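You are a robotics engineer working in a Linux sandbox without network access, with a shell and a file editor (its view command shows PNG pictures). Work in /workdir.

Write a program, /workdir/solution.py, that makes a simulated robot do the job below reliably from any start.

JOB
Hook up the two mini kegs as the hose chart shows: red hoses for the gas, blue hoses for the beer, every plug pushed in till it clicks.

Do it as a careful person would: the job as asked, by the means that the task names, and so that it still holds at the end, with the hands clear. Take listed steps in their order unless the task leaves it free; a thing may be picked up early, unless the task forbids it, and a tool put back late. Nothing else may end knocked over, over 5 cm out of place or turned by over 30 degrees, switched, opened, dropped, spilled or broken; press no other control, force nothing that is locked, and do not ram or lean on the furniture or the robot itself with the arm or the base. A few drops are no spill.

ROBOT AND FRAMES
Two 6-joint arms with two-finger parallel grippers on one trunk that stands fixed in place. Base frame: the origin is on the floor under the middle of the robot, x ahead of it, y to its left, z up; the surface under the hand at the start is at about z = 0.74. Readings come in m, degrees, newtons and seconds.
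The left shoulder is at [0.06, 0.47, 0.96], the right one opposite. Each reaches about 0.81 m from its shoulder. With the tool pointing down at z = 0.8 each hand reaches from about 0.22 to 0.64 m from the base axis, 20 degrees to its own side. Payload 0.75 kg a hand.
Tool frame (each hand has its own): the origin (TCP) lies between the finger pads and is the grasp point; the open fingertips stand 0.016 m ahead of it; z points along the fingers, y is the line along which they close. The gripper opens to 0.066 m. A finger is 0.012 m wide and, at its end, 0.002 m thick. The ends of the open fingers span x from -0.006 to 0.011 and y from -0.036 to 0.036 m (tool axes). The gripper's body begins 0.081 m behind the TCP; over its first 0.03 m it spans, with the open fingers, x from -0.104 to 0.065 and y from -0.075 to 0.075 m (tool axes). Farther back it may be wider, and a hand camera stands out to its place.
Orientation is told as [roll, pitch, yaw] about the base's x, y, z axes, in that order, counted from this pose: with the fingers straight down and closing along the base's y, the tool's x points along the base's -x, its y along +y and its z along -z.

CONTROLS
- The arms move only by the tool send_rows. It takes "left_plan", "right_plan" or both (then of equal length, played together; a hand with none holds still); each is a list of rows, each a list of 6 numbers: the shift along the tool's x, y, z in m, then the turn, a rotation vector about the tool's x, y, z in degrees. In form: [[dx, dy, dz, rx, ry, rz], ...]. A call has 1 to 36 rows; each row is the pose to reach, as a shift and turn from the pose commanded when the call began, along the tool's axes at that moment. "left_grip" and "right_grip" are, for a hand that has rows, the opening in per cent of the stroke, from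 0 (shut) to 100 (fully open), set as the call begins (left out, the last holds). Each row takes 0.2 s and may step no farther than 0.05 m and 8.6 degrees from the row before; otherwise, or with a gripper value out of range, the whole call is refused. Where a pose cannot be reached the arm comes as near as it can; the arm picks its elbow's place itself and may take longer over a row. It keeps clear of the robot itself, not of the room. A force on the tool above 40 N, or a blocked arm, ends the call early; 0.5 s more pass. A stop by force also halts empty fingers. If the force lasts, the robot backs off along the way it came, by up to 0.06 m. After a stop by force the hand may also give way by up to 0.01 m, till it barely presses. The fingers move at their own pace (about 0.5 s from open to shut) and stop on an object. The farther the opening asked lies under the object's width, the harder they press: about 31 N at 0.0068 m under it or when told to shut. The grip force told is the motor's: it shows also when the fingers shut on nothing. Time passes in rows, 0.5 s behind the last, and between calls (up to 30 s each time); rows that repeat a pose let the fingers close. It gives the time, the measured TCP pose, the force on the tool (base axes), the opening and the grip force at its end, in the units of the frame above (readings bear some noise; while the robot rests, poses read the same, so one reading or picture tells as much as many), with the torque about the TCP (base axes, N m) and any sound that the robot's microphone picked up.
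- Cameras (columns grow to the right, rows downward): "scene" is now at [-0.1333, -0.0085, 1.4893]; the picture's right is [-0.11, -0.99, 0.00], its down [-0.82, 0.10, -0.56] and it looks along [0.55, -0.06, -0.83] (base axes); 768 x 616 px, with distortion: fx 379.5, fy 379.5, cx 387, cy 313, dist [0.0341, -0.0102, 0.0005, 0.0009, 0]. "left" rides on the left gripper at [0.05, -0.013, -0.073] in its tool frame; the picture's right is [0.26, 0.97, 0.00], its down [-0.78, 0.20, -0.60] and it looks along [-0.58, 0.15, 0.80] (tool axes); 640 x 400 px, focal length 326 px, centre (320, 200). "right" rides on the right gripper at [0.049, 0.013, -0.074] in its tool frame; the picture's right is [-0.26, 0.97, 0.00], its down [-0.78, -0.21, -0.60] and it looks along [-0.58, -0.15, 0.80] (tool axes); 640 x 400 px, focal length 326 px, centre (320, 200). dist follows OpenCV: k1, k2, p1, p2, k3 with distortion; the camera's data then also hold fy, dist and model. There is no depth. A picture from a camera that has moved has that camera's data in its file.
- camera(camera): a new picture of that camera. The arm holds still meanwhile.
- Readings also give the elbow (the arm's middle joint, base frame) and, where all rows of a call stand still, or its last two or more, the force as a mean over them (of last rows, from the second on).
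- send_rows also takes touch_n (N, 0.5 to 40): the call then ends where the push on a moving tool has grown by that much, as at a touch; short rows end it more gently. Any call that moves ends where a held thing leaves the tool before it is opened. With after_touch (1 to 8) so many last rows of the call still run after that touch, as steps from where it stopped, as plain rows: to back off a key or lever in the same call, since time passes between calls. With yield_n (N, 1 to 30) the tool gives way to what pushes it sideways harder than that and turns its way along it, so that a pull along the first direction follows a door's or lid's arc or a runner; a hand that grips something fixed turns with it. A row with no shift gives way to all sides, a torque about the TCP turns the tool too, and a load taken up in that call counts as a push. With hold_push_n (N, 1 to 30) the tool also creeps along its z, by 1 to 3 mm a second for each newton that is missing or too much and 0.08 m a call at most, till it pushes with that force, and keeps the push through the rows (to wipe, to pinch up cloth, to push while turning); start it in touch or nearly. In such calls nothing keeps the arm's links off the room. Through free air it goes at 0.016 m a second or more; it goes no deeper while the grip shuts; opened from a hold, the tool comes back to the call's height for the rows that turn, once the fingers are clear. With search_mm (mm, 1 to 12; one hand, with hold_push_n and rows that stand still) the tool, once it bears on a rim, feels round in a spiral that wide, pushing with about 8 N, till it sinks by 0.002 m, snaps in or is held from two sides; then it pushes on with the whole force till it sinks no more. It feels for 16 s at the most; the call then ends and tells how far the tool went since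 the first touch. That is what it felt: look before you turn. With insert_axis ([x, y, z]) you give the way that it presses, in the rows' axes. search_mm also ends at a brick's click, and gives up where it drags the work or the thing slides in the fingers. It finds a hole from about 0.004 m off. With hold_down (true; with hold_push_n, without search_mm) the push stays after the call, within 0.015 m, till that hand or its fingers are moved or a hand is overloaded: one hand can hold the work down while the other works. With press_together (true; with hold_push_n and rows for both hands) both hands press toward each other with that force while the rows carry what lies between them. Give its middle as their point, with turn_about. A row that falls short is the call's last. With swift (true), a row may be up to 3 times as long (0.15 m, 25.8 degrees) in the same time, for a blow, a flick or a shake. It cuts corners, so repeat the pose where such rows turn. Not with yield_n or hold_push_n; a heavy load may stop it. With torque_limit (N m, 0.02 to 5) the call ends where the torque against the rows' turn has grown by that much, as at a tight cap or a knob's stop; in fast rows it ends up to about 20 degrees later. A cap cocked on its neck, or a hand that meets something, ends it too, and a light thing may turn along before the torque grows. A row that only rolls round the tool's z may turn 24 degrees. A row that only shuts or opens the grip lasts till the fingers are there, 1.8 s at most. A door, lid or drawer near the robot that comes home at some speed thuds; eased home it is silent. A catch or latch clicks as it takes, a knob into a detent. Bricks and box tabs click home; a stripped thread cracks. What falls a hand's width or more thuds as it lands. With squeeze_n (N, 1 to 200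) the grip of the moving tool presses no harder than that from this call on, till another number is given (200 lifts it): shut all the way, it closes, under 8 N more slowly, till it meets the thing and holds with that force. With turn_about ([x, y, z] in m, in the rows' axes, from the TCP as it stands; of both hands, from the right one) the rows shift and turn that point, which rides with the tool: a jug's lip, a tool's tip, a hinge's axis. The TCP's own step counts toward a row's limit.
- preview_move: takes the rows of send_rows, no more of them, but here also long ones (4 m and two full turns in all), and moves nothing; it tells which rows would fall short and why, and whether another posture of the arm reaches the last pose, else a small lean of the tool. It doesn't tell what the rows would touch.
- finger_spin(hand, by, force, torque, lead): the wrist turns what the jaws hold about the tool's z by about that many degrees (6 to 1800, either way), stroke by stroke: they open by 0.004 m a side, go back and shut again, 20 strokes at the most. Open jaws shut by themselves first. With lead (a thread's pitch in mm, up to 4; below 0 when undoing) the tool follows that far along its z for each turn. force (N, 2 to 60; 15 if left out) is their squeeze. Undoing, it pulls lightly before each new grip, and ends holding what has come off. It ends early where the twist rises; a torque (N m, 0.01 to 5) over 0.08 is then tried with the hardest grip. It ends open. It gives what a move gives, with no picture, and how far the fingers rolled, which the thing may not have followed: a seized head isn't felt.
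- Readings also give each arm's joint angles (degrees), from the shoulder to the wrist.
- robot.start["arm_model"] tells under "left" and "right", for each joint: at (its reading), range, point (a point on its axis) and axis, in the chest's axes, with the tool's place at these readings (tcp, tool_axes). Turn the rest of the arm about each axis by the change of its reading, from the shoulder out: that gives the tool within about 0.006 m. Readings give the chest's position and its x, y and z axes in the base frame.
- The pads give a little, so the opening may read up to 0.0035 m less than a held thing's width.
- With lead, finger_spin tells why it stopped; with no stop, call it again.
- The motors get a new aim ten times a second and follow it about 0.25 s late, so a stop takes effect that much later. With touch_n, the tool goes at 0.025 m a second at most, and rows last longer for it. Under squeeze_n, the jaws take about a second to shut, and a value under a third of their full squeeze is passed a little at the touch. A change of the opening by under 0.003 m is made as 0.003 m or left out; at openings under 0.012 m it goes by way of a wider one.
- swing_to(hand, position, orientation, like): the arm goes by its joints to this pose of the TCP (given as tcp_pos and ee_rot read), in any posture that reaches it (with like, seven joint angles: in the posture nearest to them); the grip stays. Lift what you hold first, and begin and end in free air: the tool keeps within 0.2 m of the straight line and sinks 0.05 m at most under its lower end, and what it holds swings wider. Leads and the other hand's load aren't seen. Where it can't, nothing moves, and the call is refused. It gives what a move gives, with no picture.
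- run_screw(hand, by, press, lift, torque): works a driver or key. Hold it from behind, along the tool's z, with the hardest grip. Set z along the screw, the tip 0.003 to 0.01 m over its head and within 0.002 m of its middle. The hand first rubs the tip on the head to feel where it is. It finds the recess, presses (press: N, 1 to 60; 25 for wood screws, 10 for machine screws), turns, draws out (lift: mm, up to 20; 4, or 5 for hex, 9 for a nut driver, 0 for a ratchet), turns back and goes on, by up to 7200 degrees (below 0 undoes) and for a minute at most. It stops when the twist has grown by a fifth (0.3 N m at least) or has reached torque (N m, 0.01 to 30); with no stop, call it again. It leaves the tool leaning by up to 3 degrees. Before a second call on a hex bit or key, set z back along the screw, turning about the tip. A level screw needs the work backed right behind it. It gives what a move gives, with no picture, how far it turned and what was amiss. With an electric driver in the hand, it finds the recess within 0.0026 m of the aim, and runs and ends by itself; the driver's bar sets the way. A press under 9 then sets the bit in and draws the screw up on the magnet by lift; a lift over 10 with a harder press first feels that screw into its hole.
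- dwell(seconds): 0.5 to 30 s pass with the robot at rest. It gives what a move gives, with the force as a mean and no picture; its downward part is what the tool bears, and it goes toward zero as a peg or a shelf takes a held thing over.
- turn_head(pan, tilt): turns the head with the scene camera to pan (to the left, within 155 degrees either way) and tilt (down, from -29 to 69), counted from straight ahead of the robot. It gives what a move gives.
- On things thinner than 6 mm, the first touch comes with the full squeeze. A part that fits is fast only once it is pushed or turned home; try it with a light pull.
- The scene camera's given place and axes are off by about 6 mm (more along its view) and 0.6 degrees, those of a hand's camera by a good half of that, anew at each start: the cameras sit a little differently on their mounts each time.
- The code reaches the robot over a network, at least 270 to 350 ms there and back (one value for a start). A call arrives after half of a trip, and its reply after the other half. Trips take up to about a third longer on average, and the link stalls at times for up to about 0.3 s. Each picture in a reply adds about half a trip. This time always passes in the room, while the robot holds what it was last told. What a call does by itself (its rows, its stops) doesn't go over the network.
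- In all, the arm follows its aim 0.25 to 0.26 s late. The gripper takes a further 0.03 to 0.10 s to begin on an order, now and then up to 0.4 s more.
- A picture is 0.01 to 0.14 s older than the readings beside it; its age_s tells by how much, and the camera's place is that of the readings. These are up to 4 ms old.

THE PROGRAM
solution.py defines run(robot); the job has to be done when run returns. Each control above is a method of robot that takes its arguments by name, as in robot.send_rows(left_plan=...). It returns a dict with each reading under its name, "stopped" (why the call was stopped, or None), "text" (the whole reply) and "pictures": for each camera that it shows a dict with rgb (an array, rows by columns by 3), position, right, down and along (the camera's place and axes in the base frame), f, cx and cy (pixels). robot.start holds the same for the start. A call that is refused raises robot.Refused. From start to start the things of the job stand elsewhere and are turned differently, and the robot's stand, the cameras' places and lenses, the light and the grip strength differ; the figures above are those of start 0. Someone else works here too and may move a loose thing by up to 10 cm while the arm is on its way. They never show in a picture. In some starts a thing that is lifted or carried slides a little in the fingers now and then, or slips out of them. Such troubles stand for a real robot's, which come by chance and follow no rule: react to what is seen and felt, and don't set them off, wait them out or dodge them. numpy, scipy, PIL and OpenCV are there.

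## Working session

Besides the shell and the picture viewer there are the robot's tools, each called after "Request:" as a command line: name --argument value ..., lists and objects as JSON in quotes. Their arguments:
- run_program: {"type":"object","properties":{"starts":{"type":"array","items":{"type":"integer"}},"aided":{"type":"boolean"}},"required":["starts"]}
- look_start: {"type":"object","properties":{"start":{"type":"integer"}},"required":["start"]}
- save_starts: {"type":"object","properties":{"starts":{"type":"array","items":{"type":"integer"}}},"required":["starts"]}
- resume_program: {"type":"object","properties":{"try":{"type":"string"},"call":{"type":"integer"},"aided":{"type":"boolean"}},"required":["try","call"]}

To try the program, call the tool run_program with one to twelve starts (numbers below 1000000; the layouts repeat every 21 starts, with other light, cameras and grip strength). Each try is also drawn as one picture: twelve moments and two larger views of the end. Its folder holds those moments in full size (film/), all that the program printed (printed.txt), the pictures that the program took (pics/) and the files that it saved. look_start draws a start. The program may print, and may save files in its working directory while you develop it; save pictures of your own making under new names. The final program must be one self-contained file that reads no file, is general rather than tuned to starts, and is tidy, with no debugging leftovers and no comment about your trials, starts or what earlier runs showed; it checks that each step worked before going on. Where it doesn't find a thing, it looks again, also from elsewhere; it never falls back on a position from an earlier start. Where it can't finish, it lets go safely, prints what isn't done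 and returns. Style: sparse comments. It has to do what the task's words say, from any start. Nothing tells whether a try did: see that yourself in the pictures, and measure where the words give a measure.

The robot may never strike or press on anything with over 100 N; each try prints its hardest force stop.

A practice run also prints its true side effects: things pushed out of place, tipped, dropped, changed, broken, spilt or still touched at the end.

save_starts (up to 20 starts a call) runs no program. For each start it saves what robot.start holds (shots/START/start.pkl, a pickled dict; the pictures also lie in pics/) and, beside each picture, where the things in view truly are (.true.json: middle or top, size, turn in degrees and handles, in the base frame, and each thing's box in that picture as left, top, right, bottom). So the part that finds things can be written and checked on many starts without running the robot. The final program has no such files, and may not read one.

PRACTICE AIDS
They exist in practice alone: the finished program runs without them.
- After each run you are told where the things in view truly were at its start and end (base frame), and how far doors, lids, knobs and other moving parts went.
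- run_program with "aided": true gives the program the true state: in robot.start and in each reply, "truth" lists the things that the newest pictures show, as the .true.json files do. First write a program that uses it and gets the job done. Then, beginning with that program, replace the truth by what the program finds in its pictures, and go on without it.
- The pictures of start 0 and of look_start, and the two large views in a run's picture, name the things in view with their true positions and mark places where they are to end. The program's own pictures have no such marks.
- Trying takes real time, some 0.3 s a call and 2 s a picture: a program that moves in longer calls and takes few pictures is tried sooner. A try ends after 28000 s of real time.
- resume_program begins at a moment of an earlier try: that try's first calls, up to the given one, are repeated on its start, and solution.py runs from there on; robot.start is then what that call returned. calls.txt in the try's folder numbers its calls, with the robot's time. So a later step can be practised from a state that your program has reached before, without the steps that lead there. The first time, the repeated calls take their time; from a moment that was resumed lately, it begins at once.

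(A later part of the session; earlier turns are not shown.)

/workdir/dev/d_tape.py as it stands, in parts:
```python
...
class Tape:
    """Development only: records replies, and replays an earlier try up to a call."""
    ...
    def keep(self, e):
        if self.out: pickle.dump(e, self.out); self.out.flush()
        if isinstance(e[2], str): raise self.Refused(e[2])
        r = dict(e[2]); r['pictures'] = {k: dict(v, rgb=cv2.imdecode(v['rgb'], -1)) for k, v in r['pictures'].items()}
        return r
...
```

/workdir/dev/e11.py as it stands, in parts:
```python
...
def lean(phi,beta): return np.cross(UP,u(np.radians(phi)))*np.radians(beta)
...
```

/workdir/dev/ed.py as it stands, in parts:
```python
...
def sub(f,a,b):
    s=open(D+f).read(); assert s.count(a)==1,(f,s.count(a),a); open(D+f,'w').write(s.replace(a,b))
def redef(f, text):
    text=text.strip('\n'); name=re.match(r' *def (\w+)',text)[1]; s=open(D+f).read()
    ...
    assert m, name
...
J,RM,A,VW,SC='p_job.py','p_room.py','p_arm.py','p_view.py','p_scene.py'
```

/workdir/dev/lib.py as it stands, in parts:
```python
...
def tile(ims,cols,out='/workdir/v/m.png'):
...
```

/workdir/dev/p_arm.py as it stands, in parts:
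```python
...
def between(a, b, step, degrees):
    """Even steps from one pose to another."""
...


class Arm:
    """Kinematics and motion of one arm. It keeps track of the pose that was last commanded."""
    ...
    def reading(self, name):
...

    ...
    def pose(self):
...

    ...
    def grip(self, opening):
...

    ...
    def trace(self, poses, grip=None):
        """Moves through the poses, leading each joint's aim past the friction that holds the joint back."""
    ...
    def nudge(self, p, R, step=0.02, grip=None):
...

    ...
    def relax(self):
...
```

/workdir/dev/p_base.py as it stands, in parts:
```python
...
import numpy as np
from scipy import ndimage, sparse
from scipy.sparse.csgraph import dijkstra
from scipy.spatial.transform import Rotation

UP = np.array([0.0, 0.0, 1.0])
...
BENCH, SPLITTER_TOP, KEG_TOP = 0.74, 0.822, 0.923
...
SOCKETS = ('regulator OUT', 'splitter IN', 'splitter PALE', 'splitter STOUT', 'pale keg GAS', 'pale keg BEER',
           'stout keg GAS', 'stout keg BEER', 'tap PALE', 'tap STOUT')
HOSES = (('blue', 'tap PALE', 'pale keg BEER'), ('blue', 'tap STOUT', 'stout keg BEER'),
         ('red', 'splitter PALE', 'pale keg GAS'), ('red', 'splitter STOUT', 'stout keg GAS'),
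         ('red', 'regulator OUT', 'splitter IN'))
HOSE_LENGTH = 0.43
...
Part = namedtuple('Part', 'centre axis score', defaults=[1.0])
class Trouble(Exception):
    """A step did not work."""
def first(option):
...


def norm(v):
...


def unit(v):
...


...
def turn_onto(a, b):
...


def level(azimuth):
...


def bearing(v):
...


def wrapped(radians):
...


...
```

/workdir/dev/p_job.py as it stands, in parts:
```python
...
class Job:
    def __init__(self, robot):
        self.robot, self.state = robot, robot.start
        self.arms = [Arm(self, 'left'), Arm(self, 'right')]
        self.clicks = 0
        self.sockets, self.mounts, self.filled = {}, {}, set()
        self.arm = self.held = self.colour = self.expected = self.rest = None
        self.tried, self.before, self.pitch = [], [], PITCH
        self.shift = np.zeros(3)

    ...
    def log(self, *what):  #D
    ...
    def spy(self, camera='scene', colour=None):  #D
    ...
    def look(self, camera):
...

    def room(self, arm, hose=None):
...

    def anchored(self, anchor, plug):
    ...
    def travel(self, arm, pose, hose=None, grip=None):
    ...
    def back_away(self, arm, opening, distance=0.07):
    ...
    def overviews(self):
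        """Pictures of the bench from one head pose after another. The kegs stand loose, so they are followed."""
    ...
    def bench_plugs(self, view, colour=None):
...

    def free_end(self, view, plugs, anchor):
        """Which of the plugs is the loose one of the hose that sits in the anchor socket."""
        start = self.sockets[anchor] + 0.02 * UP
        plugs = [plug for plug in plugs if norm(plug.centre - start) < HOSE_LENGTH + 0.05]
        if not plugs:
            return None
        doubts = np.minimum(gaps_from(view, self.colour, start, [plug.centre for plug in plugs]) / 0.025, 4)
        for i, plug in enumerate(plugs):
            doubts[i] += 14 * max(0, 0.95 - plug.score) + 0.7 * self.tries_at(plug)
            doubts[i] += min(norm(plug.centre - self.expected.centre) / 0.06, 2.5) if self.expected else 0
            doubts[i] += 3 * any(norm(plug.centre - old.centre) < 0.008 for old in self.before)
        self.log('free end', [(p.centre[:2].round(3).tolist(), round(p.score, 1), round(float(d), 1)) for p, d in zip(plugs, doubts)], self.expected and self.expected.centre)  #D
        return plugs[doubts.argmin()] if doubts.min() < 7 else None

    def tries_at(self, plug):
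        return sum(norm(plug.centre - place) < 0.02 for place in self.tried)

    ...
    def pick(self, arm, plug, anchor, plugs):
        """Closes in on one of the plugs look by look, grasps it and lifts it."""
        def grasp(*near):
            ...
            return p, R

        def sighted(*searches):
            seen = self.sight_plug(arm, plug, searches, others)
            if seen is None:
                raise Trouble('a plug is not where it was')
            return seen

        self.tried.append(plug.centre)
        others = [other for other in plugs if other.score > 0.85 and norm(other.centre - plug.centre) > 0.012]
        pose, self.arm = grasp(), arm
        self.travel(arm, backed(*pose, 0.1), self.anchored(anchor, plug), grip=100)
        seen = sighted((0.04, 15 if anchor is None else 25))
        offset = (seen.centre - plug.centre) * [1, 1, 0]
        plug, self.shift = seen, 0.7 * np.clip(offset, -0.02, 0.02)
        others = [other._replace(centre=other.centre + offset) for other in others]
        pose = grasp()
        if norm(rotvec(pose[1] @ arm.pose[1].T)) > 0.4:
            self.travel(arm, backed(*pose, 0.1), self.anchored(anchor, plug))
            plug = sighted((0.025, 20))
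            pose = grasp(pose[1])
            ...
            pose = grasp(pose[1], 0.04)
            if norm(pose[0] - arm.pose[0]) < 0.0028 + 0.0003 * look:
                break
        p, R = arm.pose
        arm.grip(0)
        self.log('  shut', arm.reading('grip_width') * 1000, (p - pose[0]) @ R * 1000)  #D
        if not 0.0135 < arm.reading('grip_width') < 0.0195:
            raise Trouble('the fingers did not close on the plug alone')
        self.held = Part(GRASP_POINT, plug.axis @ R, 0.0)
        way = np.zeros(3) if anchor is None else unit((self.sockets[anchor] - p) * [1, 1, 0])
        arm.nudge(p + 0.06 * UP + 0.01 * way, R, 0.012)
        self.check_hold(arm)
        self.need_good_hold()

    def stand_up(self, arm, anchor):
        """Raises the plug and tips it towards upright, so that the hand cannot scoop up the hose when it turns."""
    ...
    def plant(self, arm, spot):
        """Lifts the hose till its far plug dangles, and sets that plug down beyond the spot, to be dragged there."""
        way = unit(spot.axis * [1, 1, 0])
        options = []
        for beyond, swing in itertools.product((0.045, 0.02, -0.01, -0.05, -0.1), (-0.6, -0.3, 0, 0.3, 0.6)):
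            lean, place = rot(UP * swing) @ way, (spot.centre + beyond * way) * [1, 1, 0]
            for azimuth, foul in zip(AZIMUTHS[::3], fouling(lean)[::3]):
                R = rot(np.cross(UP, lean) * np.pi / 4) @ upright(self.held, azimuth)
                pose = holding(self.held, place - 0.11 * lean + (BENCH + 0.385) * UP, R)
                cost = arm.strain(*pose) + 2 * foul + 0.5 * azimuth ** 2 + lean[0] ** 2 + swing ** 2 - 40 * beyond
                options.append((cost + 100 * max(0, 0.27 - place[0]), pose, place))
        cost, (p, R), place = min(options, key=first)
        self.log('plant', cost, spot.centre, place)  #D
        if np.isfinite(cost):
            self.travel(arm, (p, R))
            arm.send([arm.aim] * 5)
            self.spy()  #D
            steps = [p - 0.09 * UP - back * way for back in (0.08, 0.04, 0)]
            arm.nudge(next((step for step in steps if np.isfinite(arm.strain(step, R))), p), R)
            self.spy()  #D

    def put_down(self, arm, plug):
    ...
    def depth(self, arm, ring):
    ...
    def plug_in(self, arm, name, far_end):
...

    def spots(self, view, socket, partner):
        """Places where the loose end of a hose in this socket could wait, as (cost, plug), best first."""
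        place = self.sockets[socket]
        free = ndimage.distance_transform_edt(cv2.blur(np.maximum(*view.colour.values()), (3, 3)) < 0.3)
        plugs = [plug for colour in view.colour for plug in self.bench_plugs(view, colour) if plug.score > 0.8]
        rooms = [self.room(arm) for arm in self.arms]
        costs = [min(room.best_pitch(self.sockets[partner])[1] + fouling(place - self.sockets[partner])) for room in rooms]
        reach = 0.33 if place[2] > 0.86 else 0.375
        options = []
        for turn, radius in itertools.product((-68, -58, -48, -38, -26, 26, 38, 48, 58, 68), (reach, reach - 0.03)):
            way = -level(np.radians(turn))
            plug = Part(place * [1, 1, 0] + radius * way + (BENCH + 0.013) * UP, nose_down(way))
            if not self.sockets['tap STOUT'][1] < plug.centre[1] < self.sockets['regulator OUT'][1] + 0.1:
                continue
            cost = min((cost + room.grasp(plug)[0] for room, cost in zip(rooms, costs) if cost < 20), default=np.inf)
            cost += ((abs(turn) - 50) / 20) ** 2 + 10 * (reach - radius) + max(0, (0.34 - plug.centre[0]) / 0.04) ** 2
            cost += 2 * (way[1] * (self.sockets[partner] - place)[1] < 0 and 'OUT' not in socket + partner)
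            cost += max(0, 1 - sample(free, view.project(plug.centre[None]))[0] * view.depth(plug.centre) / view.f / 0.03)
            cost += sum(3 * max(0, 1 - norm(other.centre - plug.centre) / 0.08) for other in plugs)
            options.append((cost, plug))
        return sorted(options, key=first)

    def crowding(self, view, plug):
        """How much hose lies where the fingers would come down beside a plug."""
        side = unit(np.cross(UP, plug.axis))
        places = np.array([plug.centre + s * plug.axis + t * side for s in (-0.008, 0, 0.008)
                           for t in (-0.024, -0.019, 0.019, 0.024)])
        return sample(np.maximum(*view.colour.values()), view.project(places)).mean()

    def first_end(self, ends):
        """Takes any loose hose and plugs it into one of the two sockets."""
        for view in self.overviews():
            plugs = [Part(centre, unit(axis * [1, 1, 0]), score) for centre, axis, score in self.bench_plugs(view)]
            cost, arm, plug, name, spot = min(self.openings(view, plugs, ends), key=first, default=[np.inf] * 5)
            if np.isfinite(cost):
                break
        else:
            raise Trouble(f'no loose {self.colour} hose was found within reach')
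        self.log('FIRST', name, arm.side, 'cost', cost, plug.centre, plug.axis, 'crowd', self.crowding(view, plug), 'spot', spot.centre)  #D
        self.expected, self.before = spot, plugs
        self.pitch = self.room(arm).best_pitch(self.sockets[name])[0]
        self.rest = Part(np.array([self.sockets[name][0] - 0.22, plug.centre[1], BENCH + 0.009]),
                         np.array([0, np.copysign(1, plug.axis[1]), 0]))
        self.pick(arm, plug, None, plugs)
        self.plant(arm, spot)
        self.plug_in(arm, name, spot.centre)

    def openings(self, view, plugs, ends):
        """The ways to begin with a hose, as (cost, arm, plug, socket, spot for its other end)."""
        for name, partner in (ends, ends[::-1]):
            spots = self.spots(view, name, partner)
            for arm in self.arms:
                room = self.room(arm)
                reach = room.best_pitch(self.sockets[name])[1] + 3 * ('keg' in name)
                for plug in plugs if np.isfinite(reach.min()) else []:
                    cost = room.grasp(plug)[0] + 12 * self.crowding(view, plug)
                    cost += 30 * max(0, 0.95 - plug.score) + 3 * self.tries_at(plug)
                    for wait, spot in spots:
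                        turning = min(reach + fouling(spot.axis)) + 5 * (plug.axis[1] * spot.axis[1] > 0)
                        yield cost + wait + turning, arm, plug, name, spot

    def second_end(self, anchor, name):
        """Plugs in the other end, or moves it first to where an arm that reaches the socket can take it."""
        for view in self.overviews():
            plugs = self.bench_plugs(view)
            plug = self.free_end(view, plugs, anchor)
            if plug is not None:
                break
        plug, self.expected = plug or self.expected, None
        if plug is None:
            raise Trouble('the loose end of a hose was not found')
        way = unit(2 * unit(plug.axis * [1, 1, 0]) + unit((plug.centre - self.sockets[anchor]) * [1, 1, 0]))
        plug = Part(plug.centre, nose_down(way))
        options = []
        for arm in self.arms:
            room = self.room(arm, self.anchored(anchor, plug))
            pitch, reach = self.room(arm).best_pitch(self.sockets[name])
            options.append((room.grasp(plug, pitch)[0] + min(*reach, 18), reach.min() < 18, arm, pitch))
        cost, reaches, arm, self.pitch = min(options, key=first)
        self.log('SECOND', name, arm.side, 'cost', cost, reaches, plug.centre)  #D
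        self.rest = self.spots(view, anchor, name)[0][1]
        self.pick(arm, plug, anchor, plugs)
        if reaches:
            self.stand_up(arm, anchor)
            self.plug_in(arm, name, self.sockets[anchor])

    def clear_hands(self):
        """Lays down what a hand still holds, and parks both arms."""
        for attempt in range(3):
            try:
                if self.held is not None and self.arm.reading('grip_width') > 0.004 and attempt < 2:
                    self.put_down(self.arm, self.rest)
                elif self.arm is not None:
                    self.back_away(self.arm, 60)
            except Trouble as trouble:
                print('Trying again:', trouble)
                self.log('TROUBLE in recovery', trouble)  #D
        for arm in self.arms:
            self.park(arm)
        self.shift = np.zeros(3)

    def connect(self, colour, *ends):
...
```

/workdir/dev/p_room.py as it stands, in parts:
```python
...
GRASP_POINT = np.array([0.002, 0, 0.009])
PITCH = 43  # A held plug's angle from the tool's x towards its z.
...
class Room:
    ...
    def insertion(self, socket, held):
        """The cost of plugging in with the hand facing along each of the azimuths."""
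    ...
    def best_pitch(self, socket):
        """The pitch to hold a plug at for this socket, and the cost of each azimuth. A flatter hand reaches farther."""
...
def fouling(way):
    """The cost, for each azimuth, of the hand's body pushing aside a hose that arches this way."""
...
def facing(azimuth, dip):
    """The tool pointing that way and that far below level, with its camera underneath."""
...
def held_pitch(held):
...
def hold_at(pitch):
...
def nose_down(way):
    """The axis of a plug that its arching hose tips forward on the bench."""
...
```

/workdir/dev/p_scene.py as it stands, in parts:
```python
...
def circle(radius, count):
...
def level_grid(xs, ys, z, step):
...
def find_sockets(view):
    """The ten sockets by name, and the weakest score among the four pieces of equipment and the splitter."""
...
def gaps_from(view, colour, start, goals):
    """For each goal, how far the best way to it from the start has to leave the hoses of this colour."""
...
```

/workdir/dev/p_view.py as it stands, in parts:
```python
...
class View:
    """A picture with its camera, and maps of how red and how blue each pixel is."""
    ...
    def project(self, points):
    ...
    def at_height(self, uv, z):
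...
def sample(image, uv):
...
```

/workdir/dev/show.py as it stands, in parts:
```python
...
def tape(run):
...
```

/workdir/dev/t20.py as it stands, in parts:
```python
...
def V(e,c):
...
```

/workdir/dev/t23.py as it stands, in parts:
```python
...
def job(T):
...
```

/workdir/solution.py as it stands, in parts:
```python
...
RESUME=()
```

```bash
cd /workdir/dev; sed -i "s/V(T,n)/V(T[n],'scene')/" t27.py; python3 t27.py
```

```text
032_start4 right (array([ 0.344, -0.379,  0.762]), array([-0.844, -0.191, -0.502])) [ 0.567 -0.187  0.923]
    43 -24 lift -4.5 strain 0.0 gap 20 hose [-3] back 2.4 [  7.  26. 120.  20.  53. -35.]
    43 -12 lift -6.9 strain 0.0 gap 24 hose [-6] back 0.4 [ 12.  24. 121.  11.  49. -17.]
    43 0 lift -9.8 strain 0.0 gap 29 hose [-10] back 0.0 [ 17.  24. 121.   1.  48.   3.]
    43 12 lift -6.9 strain 0.0 gap 32 hose [-12] back 0.0 [ 22.  25. 120.  -8.  50.  23.]
    43 24 lift -4.5 strain 0.0 gap 29 hose [-14] back 0.0 [ 27.  27. 118. -16.  55.  40.]
    35 -24 lift -4.9 strain 0.0 gap 29 hose [9] back 0.0 [  5.  23. 126.  27.  44. -42.]
    35 -12 lift -7.3 strain 0.0 gap 35 hose [5] back 0.0 [ 11.  20. 128.  16.  39. -21.]
    35 0 lift -10.2 strain 0.0 gap 42 hose [2] back 0.0 [ 17.  20. 128.   1.  37.   4.]
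    35 12 lift -7.3 strain 0.0 gap 48 hose [0] back 0.0 [ 24.  21. 126. -13.  41.  28.]
    35 24 lift -4.9 strain 0.0 gap 46 hose [-1] back 0.0 [ 29.  24. 123. -23.  48.  47.]
032_start8 left (array([ 0.351, -0.104,  0.763]), array([-0.691, -0.701, -0.18 ])) [0.558 0.201 0.822]
    43 -24 lift 2.9 strain inf gap -6 hose [-6] back inf None
    43 -12 lift 0.1 strain inf gap -2 hose [-10] back inf None
    43 0 lift -3.2 strain inf gap 1 hose [-15] back inf None
    43 12 lift 0.1 strain 1.9 gap 5 hose [-16] back 4.2 [53. 67. 41. 35. 62. 79.]
    43 24 lift 2.9 strain 0.0 gap 9 hose [-16] back 0.8 [54. 59. 58. 44. 46. 61.]
    35 -24 lift 2.8 strain inf gap -0 hose [4] back inf None
    35 -12 lift 0.0 strain inf gap 2 hose [2] back inf None
    35 0 lift -3.3 strain inf gap 6 hose [0] back inf None
    35 12 lift 0.0 strain 1.2 gap 12 hose [0] back 0.3 [56. 65. 40. 26. 61. 87.]
    35 24 lift 2.8 strain 0.0 gap 19 hose [-1] back 0.0 [56. 57. 59. 32. 42. 72.]
032_start8 right (array([ 0.362, -0.147,  0.748]), array([-0.711, -0.621, -0.33 ])) [0.558 0.149 0.822]
    43 -24 lift 1.1 strain 0.0 gap 4 hose [-5] back 11.1 [ 39.  54.  69.  17.  84. -20.]
    43 -12 lift -1.6 strain 0.0 gap 24 hose [-7] back 1.2 [43. 52. 70.  9. 82. -8.]
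    43 0 lift -4.8 strain 0.0 gap 24 hose [-10] back 0.3 [46. 52. 70.  2. 82.  4.]
    43 12 lift -1.6 strain 0.0 gap 24 hose [-11] back 0.4 [49. 53. 68. -5. 84. 16.]
    43 24 lift 1.1 strain 0.0 gap 24 hose [-12] back 0.7 [ 52.  56.  65. -12.  88.  28.]
    35 -24 lift 0.9 strain 0.0 gap 15 hose [11] back 1.9 [ 38.  48.  79.  19.  73. -23.]
    35 -12 lift -1.8 strain 0.0 gap 35 hose [8] back 0.0 [ 42.  46.  80.  11.  70. -10.]
    35 0 lift -5.0 strain 0.0 gap 35 hose [5] back 0.0 [46. 46. 80.  2. 70.  4.]
    35 12 lift -1.8 strain 0.0 gap 35 hose [3] back 0.0 [50. 48. 78. -7. 72. 18.]
    35 24 lift 0.9 strain 0.0 gap 35 hose [3] back 0.0 [ 54.  50.  74. -15.  78.  30.]
032_start5 right (array([ 0.372, -0.218,  0.752]), array([-0.06 ,  0.915, -0.398])) [ 0.583 -0.327  0.892]
    43 -24 lift -1.0 strain 2.9 gap 84 hose [8] back 1.1 [ 34.  25. 130.  97.   9.  12.]
    43 -12 lift -3.6 strain 0.9 gap 72 hose [3] back 0.0 [ 32.  26. 124.  47.  18.  68.]
    43 0 lift -6.7 strain 0.0 gap 55 hose [-2] back 0.0 [ 30.  28. 117.  36.  31.  85.]
    43 12 lift -3.6 strain 0.0 gap 43 hose [-9] back 0.9 [ 27.  32. 110.  33.  43.  95.]
    43 24 lift -1.0 strain 0.0 gap 18 hose [-17] back 9.7 [ 25.  36. 104.  33.  54. 102.]
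    35 -24 lift -1.3 strain inf gap 90 hose [13] back 0.7 [ 39.  24. 128.  -4.   4. 117.]
    35 -12 lift -3.9 strain 0.9 gap 70 hose [6] back 0.0 [ 36.  26. 121.  15.  19. 103.]
    35 0 lift -7.0 strain 0.0 gap 52 hose [-1] back 0.0 [ 33.  29. 114.  19.  33. 104.]
    35 12 lift -3.9 strain 0.0 gap 36 hose [-5] back 0.0 [ 31.  33. 107.  21.  46. 107.]
    35 24 lift -1.3 strain 0.0 gap 21 hose [-14] back 2.6 [ 28.  38.  99.  24.  59. 111.]
[[-175. -104.    2. -175. -105. -175.]
 [ 175.   70.  178.  175.  126.  175.]]
```

```bash
cd /workdir/dev; cat > t28.py <<'E'
from t23 import *
import json
np.set_printoptions(precision=3,suppress=True,linewidth=200)
ims=[]
for n in (9,10,18):
    d='/workdir/shots/%d'%n; st=pickle.load(open(d+'/start.pkl','rb'))
    j=job([(0,0,st)]); v=View(st['pictures']['scene']); j.sockets,sc=find_sockets(v)
    print(n,np.round(sc,2),[s[:2] for s in j.sockets.values()])
    t=json.load(open(glob.glob(d+'/pics/*scene.true.json')[0])); t=t if isinstance(t,list) else t.get('things',t)
    print([(x['name'],x.get('centre')) for x in t if 'plug' not in x['name'] and 'hose' not in x['name']])
    for s in SOCKETS[1:4]: print(s, j.room(j.arms[0]).insertion(j.sockets[s],hold_at(40))[10:45:2].round(0))
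    ims.append(st['pictures']['scene']['rgb'][100:420,100:650,::-1])
cv2.imwrite('/workdir/v/m.png',np.hstack(ims))
E
python3 t28.py
```

```text
9 [0.59 0.64 0.01 0.63 0.18] [array([0.559, 0.431]), array([0.557, 0.357]), array([0.557, 0.305]), array([0.557, 0.253]), array([0.587, 0.148]), array([0.597, 0.092]), array([0.47 , 0.238]), array([0.516, 0.206]), array([ 0.575, -0.202]), array([ 0.575, -0.282])]
[('pale ale tap handle', [0.528, -0.205, 0.895])]
splitter IN [ 88.  75.  55.  38.  26.  20.  16.  11.  15.  26.  33.  35.  52.  86. 106. 107. 104.  95.]
splitter PALE [ 26.  23.  26.  19.  21.  27.  inf  67.  84. 100. 122. 166. 218. 242. 238. 222. 179. 124.]
splitter STOUT [ 58.  75. 100. 130. 146.  inf 213. 206. 191. 177. 169. 167. 166. 173. 184. 199. 209. 204.]
10 [0.72 0.   0.4  0.74 0.2 ] [array([0.542, 0.364]), array([0.554, 0.302]), array([0.554, 0.25 ]), array([0.554, 0.198]), array([0.533, 0.094]), array([0.537, 0.038]), array([0.47 , 0.184]), array([0.516, 0.152]), array([ 0.58 , -0.247]), array([ 0.58 , -0.327])]
[('pale ale keg', [0.553, 0.068, 0.831])]
splitter IN [113. 117. 106.  85.  69.  56.  inf  30.  24.  27.  36.  38.  52.  87. 110. 114. 110. 102.]
splitter PALE [ 32.  28.  35.  38.  29.  inf  52.  70.  89. 105. 124. 164. 222. 252. 248. 232. 189. 132.]
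splitter STOUT [ 64.  80. 105. 118.  inf  inf 215. 211. 199. 186. 178. 173. 175. 182. 192. 207. 216.  inf]
18 [0.34 0.   0.23 0.66 0.18] [array([0.557, 0.27 ]), array([0.569, 0.208]), array([0.569, 0.156]), array([0.569, 0.104]), array([ 0.548, -0.004]), array([ 0.552, -0.06 ]), array([0.482, 0.09 ]), array([0.522, 0.05 ]), array([ 0.597, -0.351]), array([ 0.597, -0.431])]
[('pale ale tap handle', [0.528, -0.355, 0.895])]
splitter IN [113. 117. 106.  87.  inf  inf  37.  32.  23.  22.  28.  31.  48.  79.  96.  97.  96.  inf]
splitter PALE [ 32.  29.  38.  inf  inf  inf  41.  58.  74.  90. 115. 160. 209. 228. 225.  inf  inf  inf]
splitter STOUT [ 49.  67.  85.  inf  inf 182. 196. 193. 182. 172. 179. 182. 179.  inf  inf  inf  inf  inf]
```

View /workdir/v/m.png

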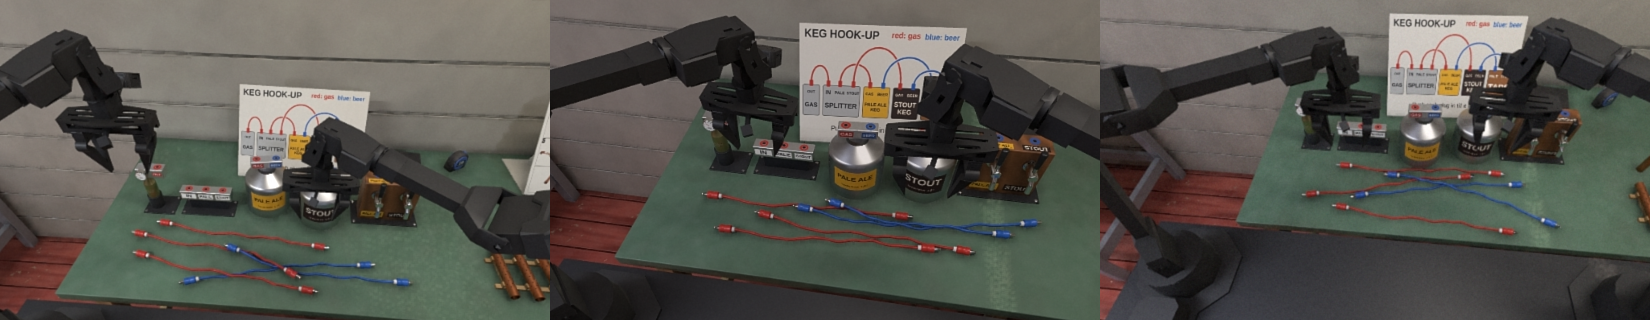

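```bash
cd /workdir/dev; cat ed.py; cp p_job.py old_job.py; cp p_room.py old_room.py; cp p_scene.py old_scene.py
python3 - <<'E'
exec(open('/workdir/dev/ed.py').read())
redef(SC,'''def gaps_from(view, colour, start, goals):
    """For each goal, how far the smoothest way to it from the start has to leave the hoses of this colour."""
    off = 1 - np.clip(2.5 * view.colour[colour], 0, 1)
    v, u = np.nonzero(ndimage.minimum_filter(off, 17) < 0.5)
    pixels, origin = np.column_stack([u, v]), view.project(start)
    pixels = pixels[norm(pixels - origin) < 260]
    index = np.full(np.add(off.shape, 16), len(pixels))
    index[pixels[:, 1], pixels[:, 0]] = np.arange(len(pixels))
    steps = np.round(8 * circle(1, 48)[:, None, :2]).astype(int)
    behind = index[pixels[:, 1] - steps[..., 1], pixels[:, 0] - steps[..., 0]]
    toll = 0.1 + 2 * sum(sample(off, pixels - share * steps) for share in (0, 0.25, 0.5, 0.75))
    # The arch over the socket may look kinked; over the bench a sharp turn leads onto another hose.
    kink = np.where(view.at_height(pixels, BENCH)[:, 0] > start[0] - 0.02, 2, 50).astype(np.float32)
    cost = np.tile(np.where(norm(pixels - origin) < 6, 0, np.inf).astype(np.float32), (48, 1))
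    for _ in range(45):
        turned = np.minimum(cost, cost.min(0) + kink)
        for turn in (-3, -2, -1, 1, 2, 3):
            turned = np.minimum(turned, np.roll(cost, turn, 0) + TURN_COST * turn ** 2)
        turned = np.pad(turned, ((0, 0), (0, 1)), constant_values=np.inf)
        cost = np.minimum(cost, np.take_along_axis(turned, behind, 1) + toll)
    gaps = [np.min(cost.min(0) + 2 * np.maximum(0, norm(pixels - goal) - 3)) for goal in view.project(goals)]
    return np.array(gaps) * view.depth(start) / view.f
''')
E
cat > t29.py <<'E'
from t23 import *
import re,sys,time
from multiprocessing import Pool
np.set_printoptions(precision=3,suppress=True,linewidth=200)
TURN_COST=float(sys.argv[1])
ns={}; exec(open('p_base.py').read()+open('p_view.py').read()+open('old_scene.py').read(),ns)
def do(d):
    run=d.split('/')[-1]; T=tape(run); L=open(d+'/printed.txt').read().split('\n'); out=[]
    n=next(int(l.split()[0]) for l in L if ' survey ' in l)
    S,_=find_sockets(V(T[n],'scene')); seen=set()
    for l in L:
        if 'SEATED' in l: last=l.split('SEATED ')[1].strip()
        if ' free end ' in l and (last not in seen or run=='032_start4'):
            seen.add(last); n=int(l.split()[0]); v=V(T[n],'scene'); col=[c for c,*e in HOSES if last in e][0]
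            P=eval(l.split('free end ')[1].split(')]')[0]+')]'); P=[p for p in P if p[1]>0.75]
            G=np.array([[*p[0],0.75] for p in P]); edge=level_grid((0.235,0.236),(-0.6,0.6),0.75,0.006)[0]
            t=time.time(); g=gaps_from(v,col,S[last]+0.02*UP,np.vstack([G,edge])); t=time.time()-t; o=ns['gaps_from'](v,col,S[last]+0.02*UP,G)
            k=np.argsort([p[2] for p in P])
            out.append('%s %d %s: '%(run[:3]+run[9:],n,last[:10])+' '.join('%.0f/%.0f'%(1000*g[i],1000*o[i]) for i in k)+' edge %.0f'%(1000*g[len(P):].min()))
    return out,t
for o,t in Pool(6).map(do,sorted(sum([glob.glob('/workdir/runs/%s_*'%r) for r in sys.argv[2:]],[]))): print('\n'.join(o))
print(t)
E
nproc; python3 t29.py 1.5 031 032
```

```text
import re
D='/workdir/dev/'
def sub(f,a,b):
    s=open(D+f).read(); assert s.count(a)==1,(f,s.count(a),a); open(D+f,'w').write(s.replace(a,b))
def redef(f, text):
    text=text.strip('\n'); name=re.match(r' *def (\w+)',text)[1]; s=open(D+f).read()
    m=re.search(r'^(%s)def %s\(.*?(?=\n\n+(?:\1def |\1@|\1# |class |def |[A-Z#])|\n*\Z)' % (re.match(' *',text)[0],name), s, re.S|re.M)
    assert m, name
    open(D+f,'w').write(s[:m.start()]+text+s[m.end():])
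J,RM,A,VW,SC='p_job.py','p_room.py','p_arm.py','p_view.py','p_scene.py'
2multiprocessing.pool.RemoteTraceback: 
"""
Traceback (most recent call last):
  File "/workdir/dev/t29.py", line 17, in do
    t=time.time(); g=gaps_from(v,col,S[last]+0.02*UP,np.vstack([G,edge])); t=time.time()-t; o=ns['gaps_from'](v,col,S[last]+0.02*UP,G)
                     ~~~~~~~~~^^^^^^^^^^^^^^^^^^^^^^^^^^^^^^^^^^^^^^^^^^^
  File "<string>", line 487, in gaps_from
NameError: name 'TURN_COST' is not defined
"""

The above exception was the direct cause of the following exception:

Traceback (most recent call last):
  File "/workdir/dev/t29.py", line 21, in <module>
    for o,t in Pool(6).map(do,sorted(sum([glob.glob('/workdir/runs/%s_*'%r) for r in sys.argv[2:]],[]))): print('\n'.join(o))
               ~~~~~~~~~~~^^^^^^^^^^^^^^^^^^^^^^^^^^^^^^^^^^^^^^^^^^^^^^^^^^^^^^^^^^^^^^^^^^^^^^^^^^^^^^
NameError: name 'TURN_COST' is not defined
```

```bash
cd /workdir/dev; sed -i 's/^TURN_COST=float(sys.argv\[1\])/import t23; t23.TURN_COST=float(sys.argv[1])/; s/Pool(6)/Pool(2)/' t29.py; python3 t29.py 1.5 031 032
```

```text
multiprocessing.pool.RemoteTraceback: 
"""
Traceback (most recent call last):
  File "/workdir/dev/t29.py", line 17, in do
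    t=time.time(); g=gaps_from(v,col,S[last]+0.02*UP,np.vstack([G,edge])); t=time.time()-t; o=ns['gaps_from'](v,col,S[last]+0.02*UP,G)
                                                     ~~~~~~~~~^^^^^^^^^^
ValueError: all the input array dimensions except for the concatenation axis must match exactly, but along dimension 1, the array at index 0 has size 0 and the array at index 1 has size 3
"""

The above exception was the direct cause of the following exception:

Traceback (most recent call last):
  File "/workdir/dev/t29.py", line 21, in <module>
    for o,t in Pool(2).map(do,sorted(sum([glob.glob('/workdir/runs/%s_*'%r) for r in sys.argv[2:]],[]))): print('\n'.join(o))
               ~~~~~~~~~~~^^^^^^^^^^^^^^^^^^^^^^^^^^^^^^^^^^^^^^^^^^^^^^^^^^^^^^^^^^^^^^^^^^^^^^^^^^^^^^
ValueError: all the input array dimensions except for the concatenation axis must match exactly, but along dimension 1, the array at index 0 has size 0 and the array at index 1 has size 3
```

```bash
cd /workdir/dev; sed -i 's/^            G=np.array/            if not P: continue\n            G=np.array/' t29.py; python3 t29.py 1.5 031 032 2>&1 | tail -70
```

```text
0311 53 tap PALE: 30/16 177/25 135/51 edge 44
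0311 319 splitter P: 155/87 154/76 311/120 383/140 edge 189
0311 412 splitter S: 148/82 401/126 edge 179
0311 503 splitter I: 108/62 edge 184
0312 53 tap PALE: 62/26 160/51 506/163 edge 268
0312 159 tap STOUT: 31/18 edge 85
0312 277 splitter P: 66/29 117/30 201/31 207/38 133/42 edge 230
0312 371 splitter S: 85/46 147/60 230/68 edge 272
0312 468 regulator : 52/25 edge 197
0313 95 pale keg B: 80/48 72/47 141/53 214/64 edge 292
0314 53 tap PALE: 55/22 93/24 edge 219
0314 217 stout keg : 38/24 edge 186
0314 312 splitter P: 60/28 165/33 149/32 232/38 edge 186
0314 405 stout keg : 70/31 171/34 219/43 edge 294
0314 504 regulator : 56/26 edge 160
0323 54 tap PALE: 48/21 65/14 edge 185
0323 145 tap STOUT: 49/21 edge 220
0323 239 splitter P: 56/28 144/56 337/87 503/169 edge 335
0323 358 splitter S: 50/24 563/121 edge 208
0323 446 regulator : 26/15 edge 173
0324 54 tap PALE: 55/22 71/20 edge 270
0324 155 stout keg : 36/24 30/18 edge 187
0324 253 splitter P: 58/29 185/36 156/35 235/37 edge 160
0324 357 splitter S: 148/34 204/56 edge 43
0324 382 splitter S: 162/34 191/59 edge 44
0324 407 splitter S: 195/45 183/36 edge 43
0324 432 splitter S: 176/40 196/38 edge 43
0325 58 tap PALE: 53/26 134/55 226/53 edge 251
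0325 168 tap STOUT: 50/25 41/19 edge 257
0325 261 splitter P: 65/33 63/25 109/37 214/42 226/47 edge 239
0326 56 tap PALE: 58/23 97/25 edge 268
0326 147 tap STOUT: 41/23 edge 219
0326 238 splitter P: 59/24 51/16 144/26 190/31 253/35 edge 178
0327 54 tap PALE: 33/21 173/34 edge 179
0327 180 tap STOUT: 41/23 33/19 edge 72
0327 296 splitter P: 48/22 40/15 180/19 199/32 edge 174
0327 399 splitter S: 41/21 78/25 159/31 edge 367
0327 517 regulator : 34/18 edge 263
0328 64 tap PALE: 54/35 213/46 edge 156
0328 160 tap STOUT: 51/24 edge 189
0328 253 splitter P: 161/99 183/99 203/91 298/137 385/148 edge 317
0328 415 splitter S: 167/126 330/162 123/90 edge 324
0328 563 regulator : 65/27 edge 155
0.7690763473510742
```

```bash
cd /workdir/dev; python3 - <<'E'
exec(open('/workdir/dev/ed.py').read())
sub(SC,'TURN_COST * turn','1.5 * turn')
sub('p_base.py','from scipy import ndimage, sparse\nfrom scipy.sparse.csgraph import dijkstra\n','from scipy import ndimage\n')
redef(RM,'''def nose_down(way, socket):
    """The axis of a plug on the bench that is tipped forward by its hose, which arches down from the socket."""
    dip = 0.23 + 3 * (socket[2] - SPLITTER_TOP)
    return way * np.cos(dip) - UP * np.sin(dip)
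''')
sub(J,"""        self.arm = self.held = self.colour = self.expected = self.rest = None
        self.tried, self.before, self.pitch = [], [], PITCH
""","""        self.arm = self.held = self.colour = self.expected = None
        self.tried, self.others, self.rests, self.pitch = [], [], [], PITCH
""")
redef(J,'''    def free_end(self, view, plugs, anchor):
        """Which of the plugs is the loose one of the hose that sits in the anchor socket, if any."""
        start = self.sockets[anchor] + 0.02 * UP
        edge = level_grid((0.235, 0.236), (-0.75, 0.75), BENCH + 0.01, 0.006)[0]
        plugs = [plug for plug in plugs if norm(plug.centre - start) < HOSE_LENGTH + 0.05]
        gaps = gaps_from(view, self.colour, start, [*(plug.centre for plug in plugs), *edge])
        gaps = np.minimum(gaps - min(gaps.min(), 0.06 + gaps.min() / 2), 0.16) / 0.04
        options = [(min(gaps[len(plugs):].min() + 3, 6.5), None)]
        for doubt, plug in zip(gaps, plugs):
            doubt += 14 * max(0, 0.95 - plug.score)
            doubt += min(norm(plug.centre - self.expected.centre) / 0.08, 2) if self.expected else 0
            doubt += 3 * any(norm(plug.centre - other.centre) < 0.008 for other in self.others)
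            options.append((doubt, plug))
        self.log('free end', [(p and p.centre[:2].round(3).tolist(), p and round(p.score, 1), round(float(d), 1)) for d, p in options], self.expected and self.expected.centre)  #D
        return min(options, key=first)[1]
''')
redef(J,'''    def tries_at(self, plug, arm):
        return sum(norm(plug.centre - place) < 0.02 and other is arm for place, other in self.tried)
''')
sub(J,"self.tried.append(plug.centre)","self.tried.append((plug.centre, arm))")
sub(J,"seen = sighted((0.04, 15 if anchor is None else 25))","seen = sighted((0.04, 15 if anchor is None else 25), (0.04, 90))")
sub(J,"""        self.held = Part(GRASP_POINT, plug.axis @ R, 0.0)
""","""        self.held = Part(GRASP_POINT, plug.axis @ R, 0.0)
        self.rests.append((12, plug._replace(centre=plug.centre - self.shift)))
""")
sub(J,"place - 0.11 * lean + (BENCH","place - 0.13 * lean + (BENCH")
sub(J,"+ lean[0] ** 2 + swing ** 2 - 40 * beyond","+ 2 * lean[0] ** 2 + swing ** 2 - 30 * beyond")
sub(J,"100 * max(0, 0.27 - place[0])","100 * max(0, 0.305 - place[0])")
redef(J,'''    def put_down(self, arm):
        arm.relax()
        arm.nudge(arm.pose[0] + 0.03 * UP, arm.pose[1], 0.006)
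        room, options = self.room(arm), []
        for wait, plug in self.rests:
            for axis in (plug.axis, unit(plug.axis * [1, 1, 0])):
                cost, _, R = room.grasp(Part(plug.centre, axis), min(held_pitch(self.held), PITCH))
                options.append((wait + cost, R, Part(plug.centre, axis)))
        cost, R, plug = min(options, key=first)
        self.log('put down', cost, plug.centre)  #D
        if not np.isfinite(cost):
            raise Trouble('there is no room to put the plug down')
        R = turn_onto(R @ self.held.axis, plug.axis) @ R
        p = plug.centre - R @ self.held.centre
        self.travel(arm, (p + 0.07 * UP, R))
        arm.nudge(p + 0.008 * UP, R, 0.01)
        self.expected = plug
        self.back_away(arm, 60)

    def drag(self, view, anchor, spots):
        """Pinches the hose of a plug that cannot be seen or taken, and swings it round to a better place."""
        socket, options = self.sockets[anchor], []
        middle = socket * [1, 1, 0] + (BENCH + 0.03) * UP
        radii, ways = np.arange(0.34, 0.15, -0.03), circle(1, 360)[95:266]
        places = middle + radii[:, None, None] * ways
        gaps = gaps_from(view, self.colour, socket + 0.02 * UP, places.reshape(-1, 3)).reshape(len(radii), -1)
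        gaps += places[..., 0] < 0.26
        self.drags += 1
        for radius, row, arm, flip in ((*a, *b) for a in zip(radii, gaps) for b in itertools.product(self.arms, (0, 1))):
            def pinch(azimuth, radius, height):
                tip = middle + radius * level(azimuth) + (height - 0.03) * UP
                return tip, facing(azimuth + flip * np.pi, np.pi / 2)

            room, start = self.room(arm), bearing(ways[row.argmin()])
            cost = (row.min() - gaps.min()) / 0.02 - 25 * radius + room.cost(*pinch(start, radius, 0.024))
            for wait, spot in spots[:10]:
                turn = wrapped(bearing(spot.axis) - start)
                path = [pinch(start + t, radius - 0.03, 0.1) for t in np.linspace(0, turn, 2 + int(abs(turn) / 0.08))]
                end = pinch(start + turn, radius - 0.02, 0.035)
                bother = wait + room.cost(*path[-1]) + room.cost(*end) + abs(turn) + 20 * max(0, 0.25 - abs(turn))
                options.append((cost + bother, arm, pinch(start, radius, 0.024), path + [end], spot))
        cost, arm, (p, R), path, spot = min(options, key=first)
        self.log('DRAG', arm.side, cost, gaps.min(), p, path[-1][0])  #D
        if gaps.min() > 0.3 or cost > 40:
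            raise Trouble('the loose end of a hose was not found')
        self.arm = arm
        self.travel(arm, (p + 0.12 * UP, R), grip=100)
        self.spy(arm.side)  #D
        arm.nudge(p, R)
        self.spy(arm.side)  #D
        arm.grip(0)
        self.log('  pinched', arm.reading('grip_width'))  #D
        if arm.reading('grip_width') < 0.003:
            raise Trouble('the fingers missed the hose')
        arm.trace(between(arm.pose, path[0], 0.015, 4) + path[1:-1] + between(*path[-2:], 0.015, 4))
        self.spy()  #D
        self.expected = spot
        self.back_away(arm, 60)
''')
sub(J,"        self.drags += 1\n","")
redef(J,'''    def spots(self, view, socket, partner):
        """Places where the loose end of a hose in this socket could wait, as (cost, plug), best first."""
        place, goal = self.sockets[socket], self.sockets[partner]
        free = ndimage.distance_transform_edt(cv2.blur(np.maximum(*view.colour.values()), (3, 3)) < 0.3)
        plugs = [plug for colour in view.colour for plug in self.bench_plugs(view, colour) if plug.score > 0.8]
        rooms = [self.room(arm) for arm in self.arms]
        costs = [min(room.best_pitch(goal)[1] + fouling(place - goal)) for room in rooms]
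        reach = 0.33 if place[2] > 0.86 else 0.375

        def lying(turn, radius):
            way = -level(np.radians(turn))
            return Part(place * [1, 1, 0] + radius * way + (BENCH + 0.013) * UP, nose_down(way, place))

        options = []
        for turn, radius in itertools.product((-68, -58, -48, -38, -26, 26, 38, 48, 58, 68), (reach, reach - 0.03)):
            plug = lying(turn, radius)
            if not self.sockets['tap STOUT'][1] < plug.centre[1] < self.sockets['regulator OUT'][1] + 0.1:
                continue
            cost = min((cost + np.mean([min(room.grasp(lying(turn + miss, radius))[0], 20) for miss in (-7, 0, 7)])
                        for room, cost in zip(rooms, costs) if cost < 20), default=np.inf)
            cost += ((abs(turn) - 50) / 20) ** 2 + 10 * (reach - radius) + max(0, (0.34 - plug.centre[0]) / 0.04) ** 2
            cost += 2 * (plug.axis[1] * (goal - place)[1] < 0 and 'OUT' not in socket + partner)
            clearance = sample(free, view.project(plug.centre[None]))[0] * view.depth(plug.centre) / view.f
            cost += max(0, 1 - clearance / 0.03)
            cost += sum(3 * max(0, 1 - norm(other.centre - plug.centre) / 0.08) for other in plugs)
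            options.append((cost, plug))
        return sorted(options, key=first)
''')
sub(J,"self.expected, self.before = spot, plugs","self.expected, self.others = spot, plugs")
sub(J,"""        self.rest = Part(np.array([self.sockets[name][0] - 0.22, plug.centre[1], BENCH + 0.009]),
                         np.array([0, np.copysign(1, plug.axis[1]), 0]))
""","""        self.rests = [(0, Part(np.array([self.sockets[name][0] - 0.22, plug.centre[1], BENCH + 0.009]),
                               np.array([0, np.copysign(1, plug.axis[1]), 0])))]
""")
sub(J,"3 * self.tries_at(plug)","3 * self.tries_at(plug, arm)")
sub(J,"+ 3 * ('keg' in name)","+ 2 * ('keg' in name)")
redef(J,'''    def second_end(self, anchor, name):
        """Plugs in the other end, or moves it first to where an arm that reaches the socket can take it."""
        for view in self.overviews():
            plugs = self.bench_plugs(view)
            plug = self.free_end(view, plugs, anchor)
            if plug is not None:
                break
        self.expected, self.others = None, [other for other in plugs if other is not plug and other.score > 0.85]
        self.rests = self.spots(view, anchor, name)[:8]
        options = []
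        if plug is not None:
            heading, outward = unit(np.array([plug.axis, plug.centre - self.sockets[anchor]]) * [1, 1, 0])
            way = unit(np.copysign(2, heading @ outward) * heading + outward)
            plug = Part(plug.centre, nose_down(way, self.sockets[anchor]))
            holds = [self.room(arm).best_pitch(self.sockets[name]) for arm in self.arms]
            easiest = min(costs.min() for _, costs in holds)
            for arm, (pitch, costs) in zip(self.arms, holds):
                cost = self.room(arm, self.anchored(anchor, plug)).grasp(plug, pitch)[0] + 4 * self.tries_at(plug, arm)
                options.append((cost + min(costs.min() - easiest, 9), costs.min() < max(18, easiest + 1), arm, pitch))
        cost, reaches, arm, self.pitch = min(options, key=first, default=(np.inf, False, None, PITCH))
        if plug is not None: self.log('SECOND', name, arm.side, 'cost', cost, reaches, plug.centre)  #D
        if cost > 20:
            self.drag(view, anchor, self.rests)
            return
        self.pick(arm, plug, anchor, plugs)
        if reaches:
            self.stand_up(arm, anchor)
            self.plug_in(arm, name, self.sockets[anchor])
''')
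sub(J,"self.put_down(self.arm, self.rest)","self.put_down(self.arm)")
E
grep -n "'OUT' not in" p_job.py; cat d_tape.py | head -70
```

```text
537:            cost += 2 * (plug.axis[1] * (goal - place)[1] < 0 and 'OUT' not in socket + partner)


import pickle, os, time
class Tape:
    """Development only: records replies, and replays an earlier try up to a call."""
    def __init__(self, robot, old=None, upto=0):
        self.robot, self.n, self.old = robot, 0, []
        self.Refused = getattr(robot, 'Refused', KeyError)
        self.out = open('tape.pkl', 'wb') if robot is not None else None
        if old:
            f = open(old + '/tape.pkl', 'rb')
            while len(self.old) <= upto:
                try: self.old.append(pickle.load(f))
                except EOFError: break
            self.start = self.keep(self.old.pop(0))
        else:
            self.start = self.keep(('start', None, self.pack(robot.start)))
    def pack(self, r):
        if isinstance(r, str): return r
        r = dict(r); r['pictures'] = {k: dict(v, rgb=cv2.imencode('.png', np.asarray(v['rgb']))[1]) for k, v in (r.get('pictures') or {}).items()}
        return r
    def keep(self, e):
        if self.out: pickle.dump(e, self.out); self.out.flush()
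        if isinstance(e[2], str): raise self.Refused(e[2])
        r = dict(e[2]); r['pictures'] = {k: dict(v, rgb=cv2.imdecode(v['rgb'], -1)) for k, v in r['pictures'].items()}
        return r
    def real(self, tag, name, a):
        self.n += 1
        try: r = self.pack(getattr(self.robot, name)(**a))
        except self.Refused as e: r = str(e)
        return self.keep((tag, a, r))
    def skip(self):
        while self.old and self.old[0][0] == 'spy':
            self.n += 1; self.keep(self.old.pop(0))
    def spy(self, camera):
        if self.old and self.old[0][0] == 'spy':
            self.n += 1; return self.keep(self.old.pop(0))
        if not self.old and self.robot is not None and camera in SPY: return self.real('spy', 'camera', dict(camera=camera))
        return {}
    def __getattr__(self, name):
        def call(**a):
            self.skip()
            if self.old:
                self.n += 1; e = self.old.pop(0)
                assert e[0] == name, ('replay differs', self.n, e[0], name)
                return self.keep(e)
            if self.robot is None: raise SystemExit
            return self.real(name, name, a)
        return call
_run = run
def run(robot):
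    np.set_printoptions(precision=4, suppress=True, linewidth=220, legacy='1.25')
    try:
        _run(Tape(robot, *RESUME))
    except Exception:
        import traceback; print(traceback.format_exc())
    print('\n' * 30 + ' ' * 3000)
```

```bash
cd /workdir/dev; cat >> d_tape.py <<'E'
def preset(robot, folder, call):
    """Development only: goes on from the state of an earlier try, whatever the program has become since."""
    f, T = open(folder + '/tape.pkl', 'rb'), []
    while len(T) <= call: T.append(pickle.load(f))
    tape = Tape.__new__(Tape)
    tape.robot, tape.n, tape.old, tape.Refused, tape.out = robot, call, [], robot.Refused, open('tape.pkl', 'wb')
    E = [tape.keep(e) if not isinstance(e[2], str) else {} for e in T]
    tape.start = E[0]
    job = Job(tape)
    L = [l for l in open(folder + '/printed.txt').read().split('\n') if l[:3].strip().isdigit() and int(l[:3]) <= call]
    print('\n'.join(l for l in L if ' survey ' in l or 'SEATED' in l or ' mount ' in l))
    for e in E: job.state = {**job.state, **e}
    job.sockets = find_sockets(View(E[[int(l[:3]) for l in L if ' survey ' in l][-1]]['pictures']['scene']))[0]
    job.filled = {l.split('SEATED ')[1].strip() for l in L if 'SEATED' in l}
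    for arm in job.arms:
        l = [l for l in L if ' mount ' + arm.side in l][-1]
        job.mounts[arm.side] = np.array(l.split('[')[1].split(']')[0].split(), float) / 1000
        view = View(E[0]['pictures'][arm.side]); arm.eye = arm.eye + view.R @ job.mounts[arm.side] @ Arm(Job(tape), arm.side).pose[1]
        arm.aim = arm.pose
    for hose in HOSES:
        if not job.filled.issuperset(hose[1:]):
            job.connect(*hose)
            if ONE: break
    job.look('scene')
if os.environ.get('X') is None:
    _full = run
    def run(robot):
        if not PRESET: return _full(robot)
        np.set_printoptions(precision=4, suppress=True, linewidth=220, legacy='1.25')
        try: preset(robot, *PRESET)
        except Exception:
            import traceback; print(traceback.format_exc())
        print('\n' * 30 + ' ' * 3000)
E
cat > build.sh <<'E'
# build.sh final | [STOP=n] [ONE=0] [TAPE=1] build.sh [spy cameras] [run call]
cd /workdir/dev; cat p_base.py p_view.py p_scene.py p_arm.py p_room.py p_job.py > ../solution.py
if [ "$1" = final ]; then grep -v '#D$' ../solution.py > /tmp/s.py; mv /tmp/s.py ../solution.py
else cat d_tape.py >> ../solution.py; echo "SPY='$1'; STOP=${STOP:-3}; ONE=${ONE:-1}; RESUME=PRESET=()" >> ../solution.py
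  if [ -n "$2" ]; then echo "$([ -n "$TAPE" ] && echo RESUME || echo PRESET)=('$(ls -d /workdir/runs/$2)',$3)" >> ../solution.py; fi
fi
python3 -m py_compile ../solution.py && wc -l ../solution.py
E
STOP=4 sh build.sh 'scene left right' 032_start4 356; sed -n 355,359p ../runs/032_start4/calls.txt | cut -c1-150
```

```text
1632 ../solution.py
355 710.1 s camera
356 714.6 s send_rows
357 714.9 s camera
358 721.4 s send_rows
359 721.8 s camera
```

Request:
resume_program --try "032_start4" --call 356 --aided true

```text
start 4: the program ran to its end; ended at 859 s after 69 calls; force stops 0; side effects: none; picture: runs/033_start4/film.png
truly, at the start (base frame, m): red gas hose middle [0.467, 0.032, 0.746]; red plug middle [0.499, 0.27, 0.749], turned 24.0 degrees; red plug middle [0.398, -0.195, 0.759], turned 138.0 degrees; red gas hose middle [0.394, 0.013, 0.744]; red plug middle [0.411, 0.252, 0.749], turned 164.0 degrees; red plug middle [0.406, -0.228, 0.749], turned 113.0 degrees; red gas hose middle [0.286, 0.125, 0.744]; red plug middle [0.298, 0.366, 0.749], turned 176.0 degrees; red plug middle [0.275, -0.116, 0.749], turned 176.0 degrees; blue beer hose middle [0.447, -0.134, 0.745]; blue plug middle [0.362, 0.089, 0.749], turned -60.0 degrees; blue plug middle [0.467, -0.37, 0.749], turned 172.0 degrees; blue beer hose middle [0.341, -0.064, 0.744]; blue plug middle [0.336, 0.177, 0.749], turned -180.0 degrees; blue plug middle [0.348, -0.305, 0.749], turned -174.0 degrees; pale ale tap handle middle [0.528, -0.305, 0.895], turned to 0.0 degrees (shut 0.0, open 35.0)
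truly, at the end (base frame, m): red gas hose middle [0.416, -0.173, 0.744]; red plug middle [0.214, -0.063, 0.739], turned 19.0 degrees; red plug middle [0.531, -0.367, 0.749], turned -168.0 degrees; red gas hose middle [0.579, 0.014, 0.982]; red plug middle [0.57, 0.153, 0.832], turned -3.0 degrees; red plug middle [0.572, -0.124, 0.933], turned 44.0 degrees; red gas hose middle [0.619, 0.138, 0.997]; red plug middle [0.57, 0.205, 0.832], turned -1.0 degrees; red plug middle [0.624, 0.051, 0.933], turned 72.0 degrees; blue beer hose middle [0.579, -0.302, 1.035]; blue plug middle [0.568, -0.18, 0.933], turned -15.0 degrees; blue plug middle [0.598, -0.385, 0.9], turned -139.0 degrees; blue beer hose middle [0.608, -0.152, 1.007]; blue plug middle [0.615, -0.005, 0.933], turned -147.0 degrees; blue plug middle [0.598, -0.305, 0.9], turned -86.0 degrees; stout tap handle middle [0.528, -0.385, 0.895], turned to 0.0 degrees (shut 0.0, open 35.0)
truly, parts that move: pale ale tap handle turns from 0 (shut) to 35 (open) degrees: 0 at the start, 0 to 0 on the way, 0 at the end; stout tap handle turns from 0 (shut) to 35 (open) degrees: 0 at the start, 0 to 0 on the way, 0 at the end
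```

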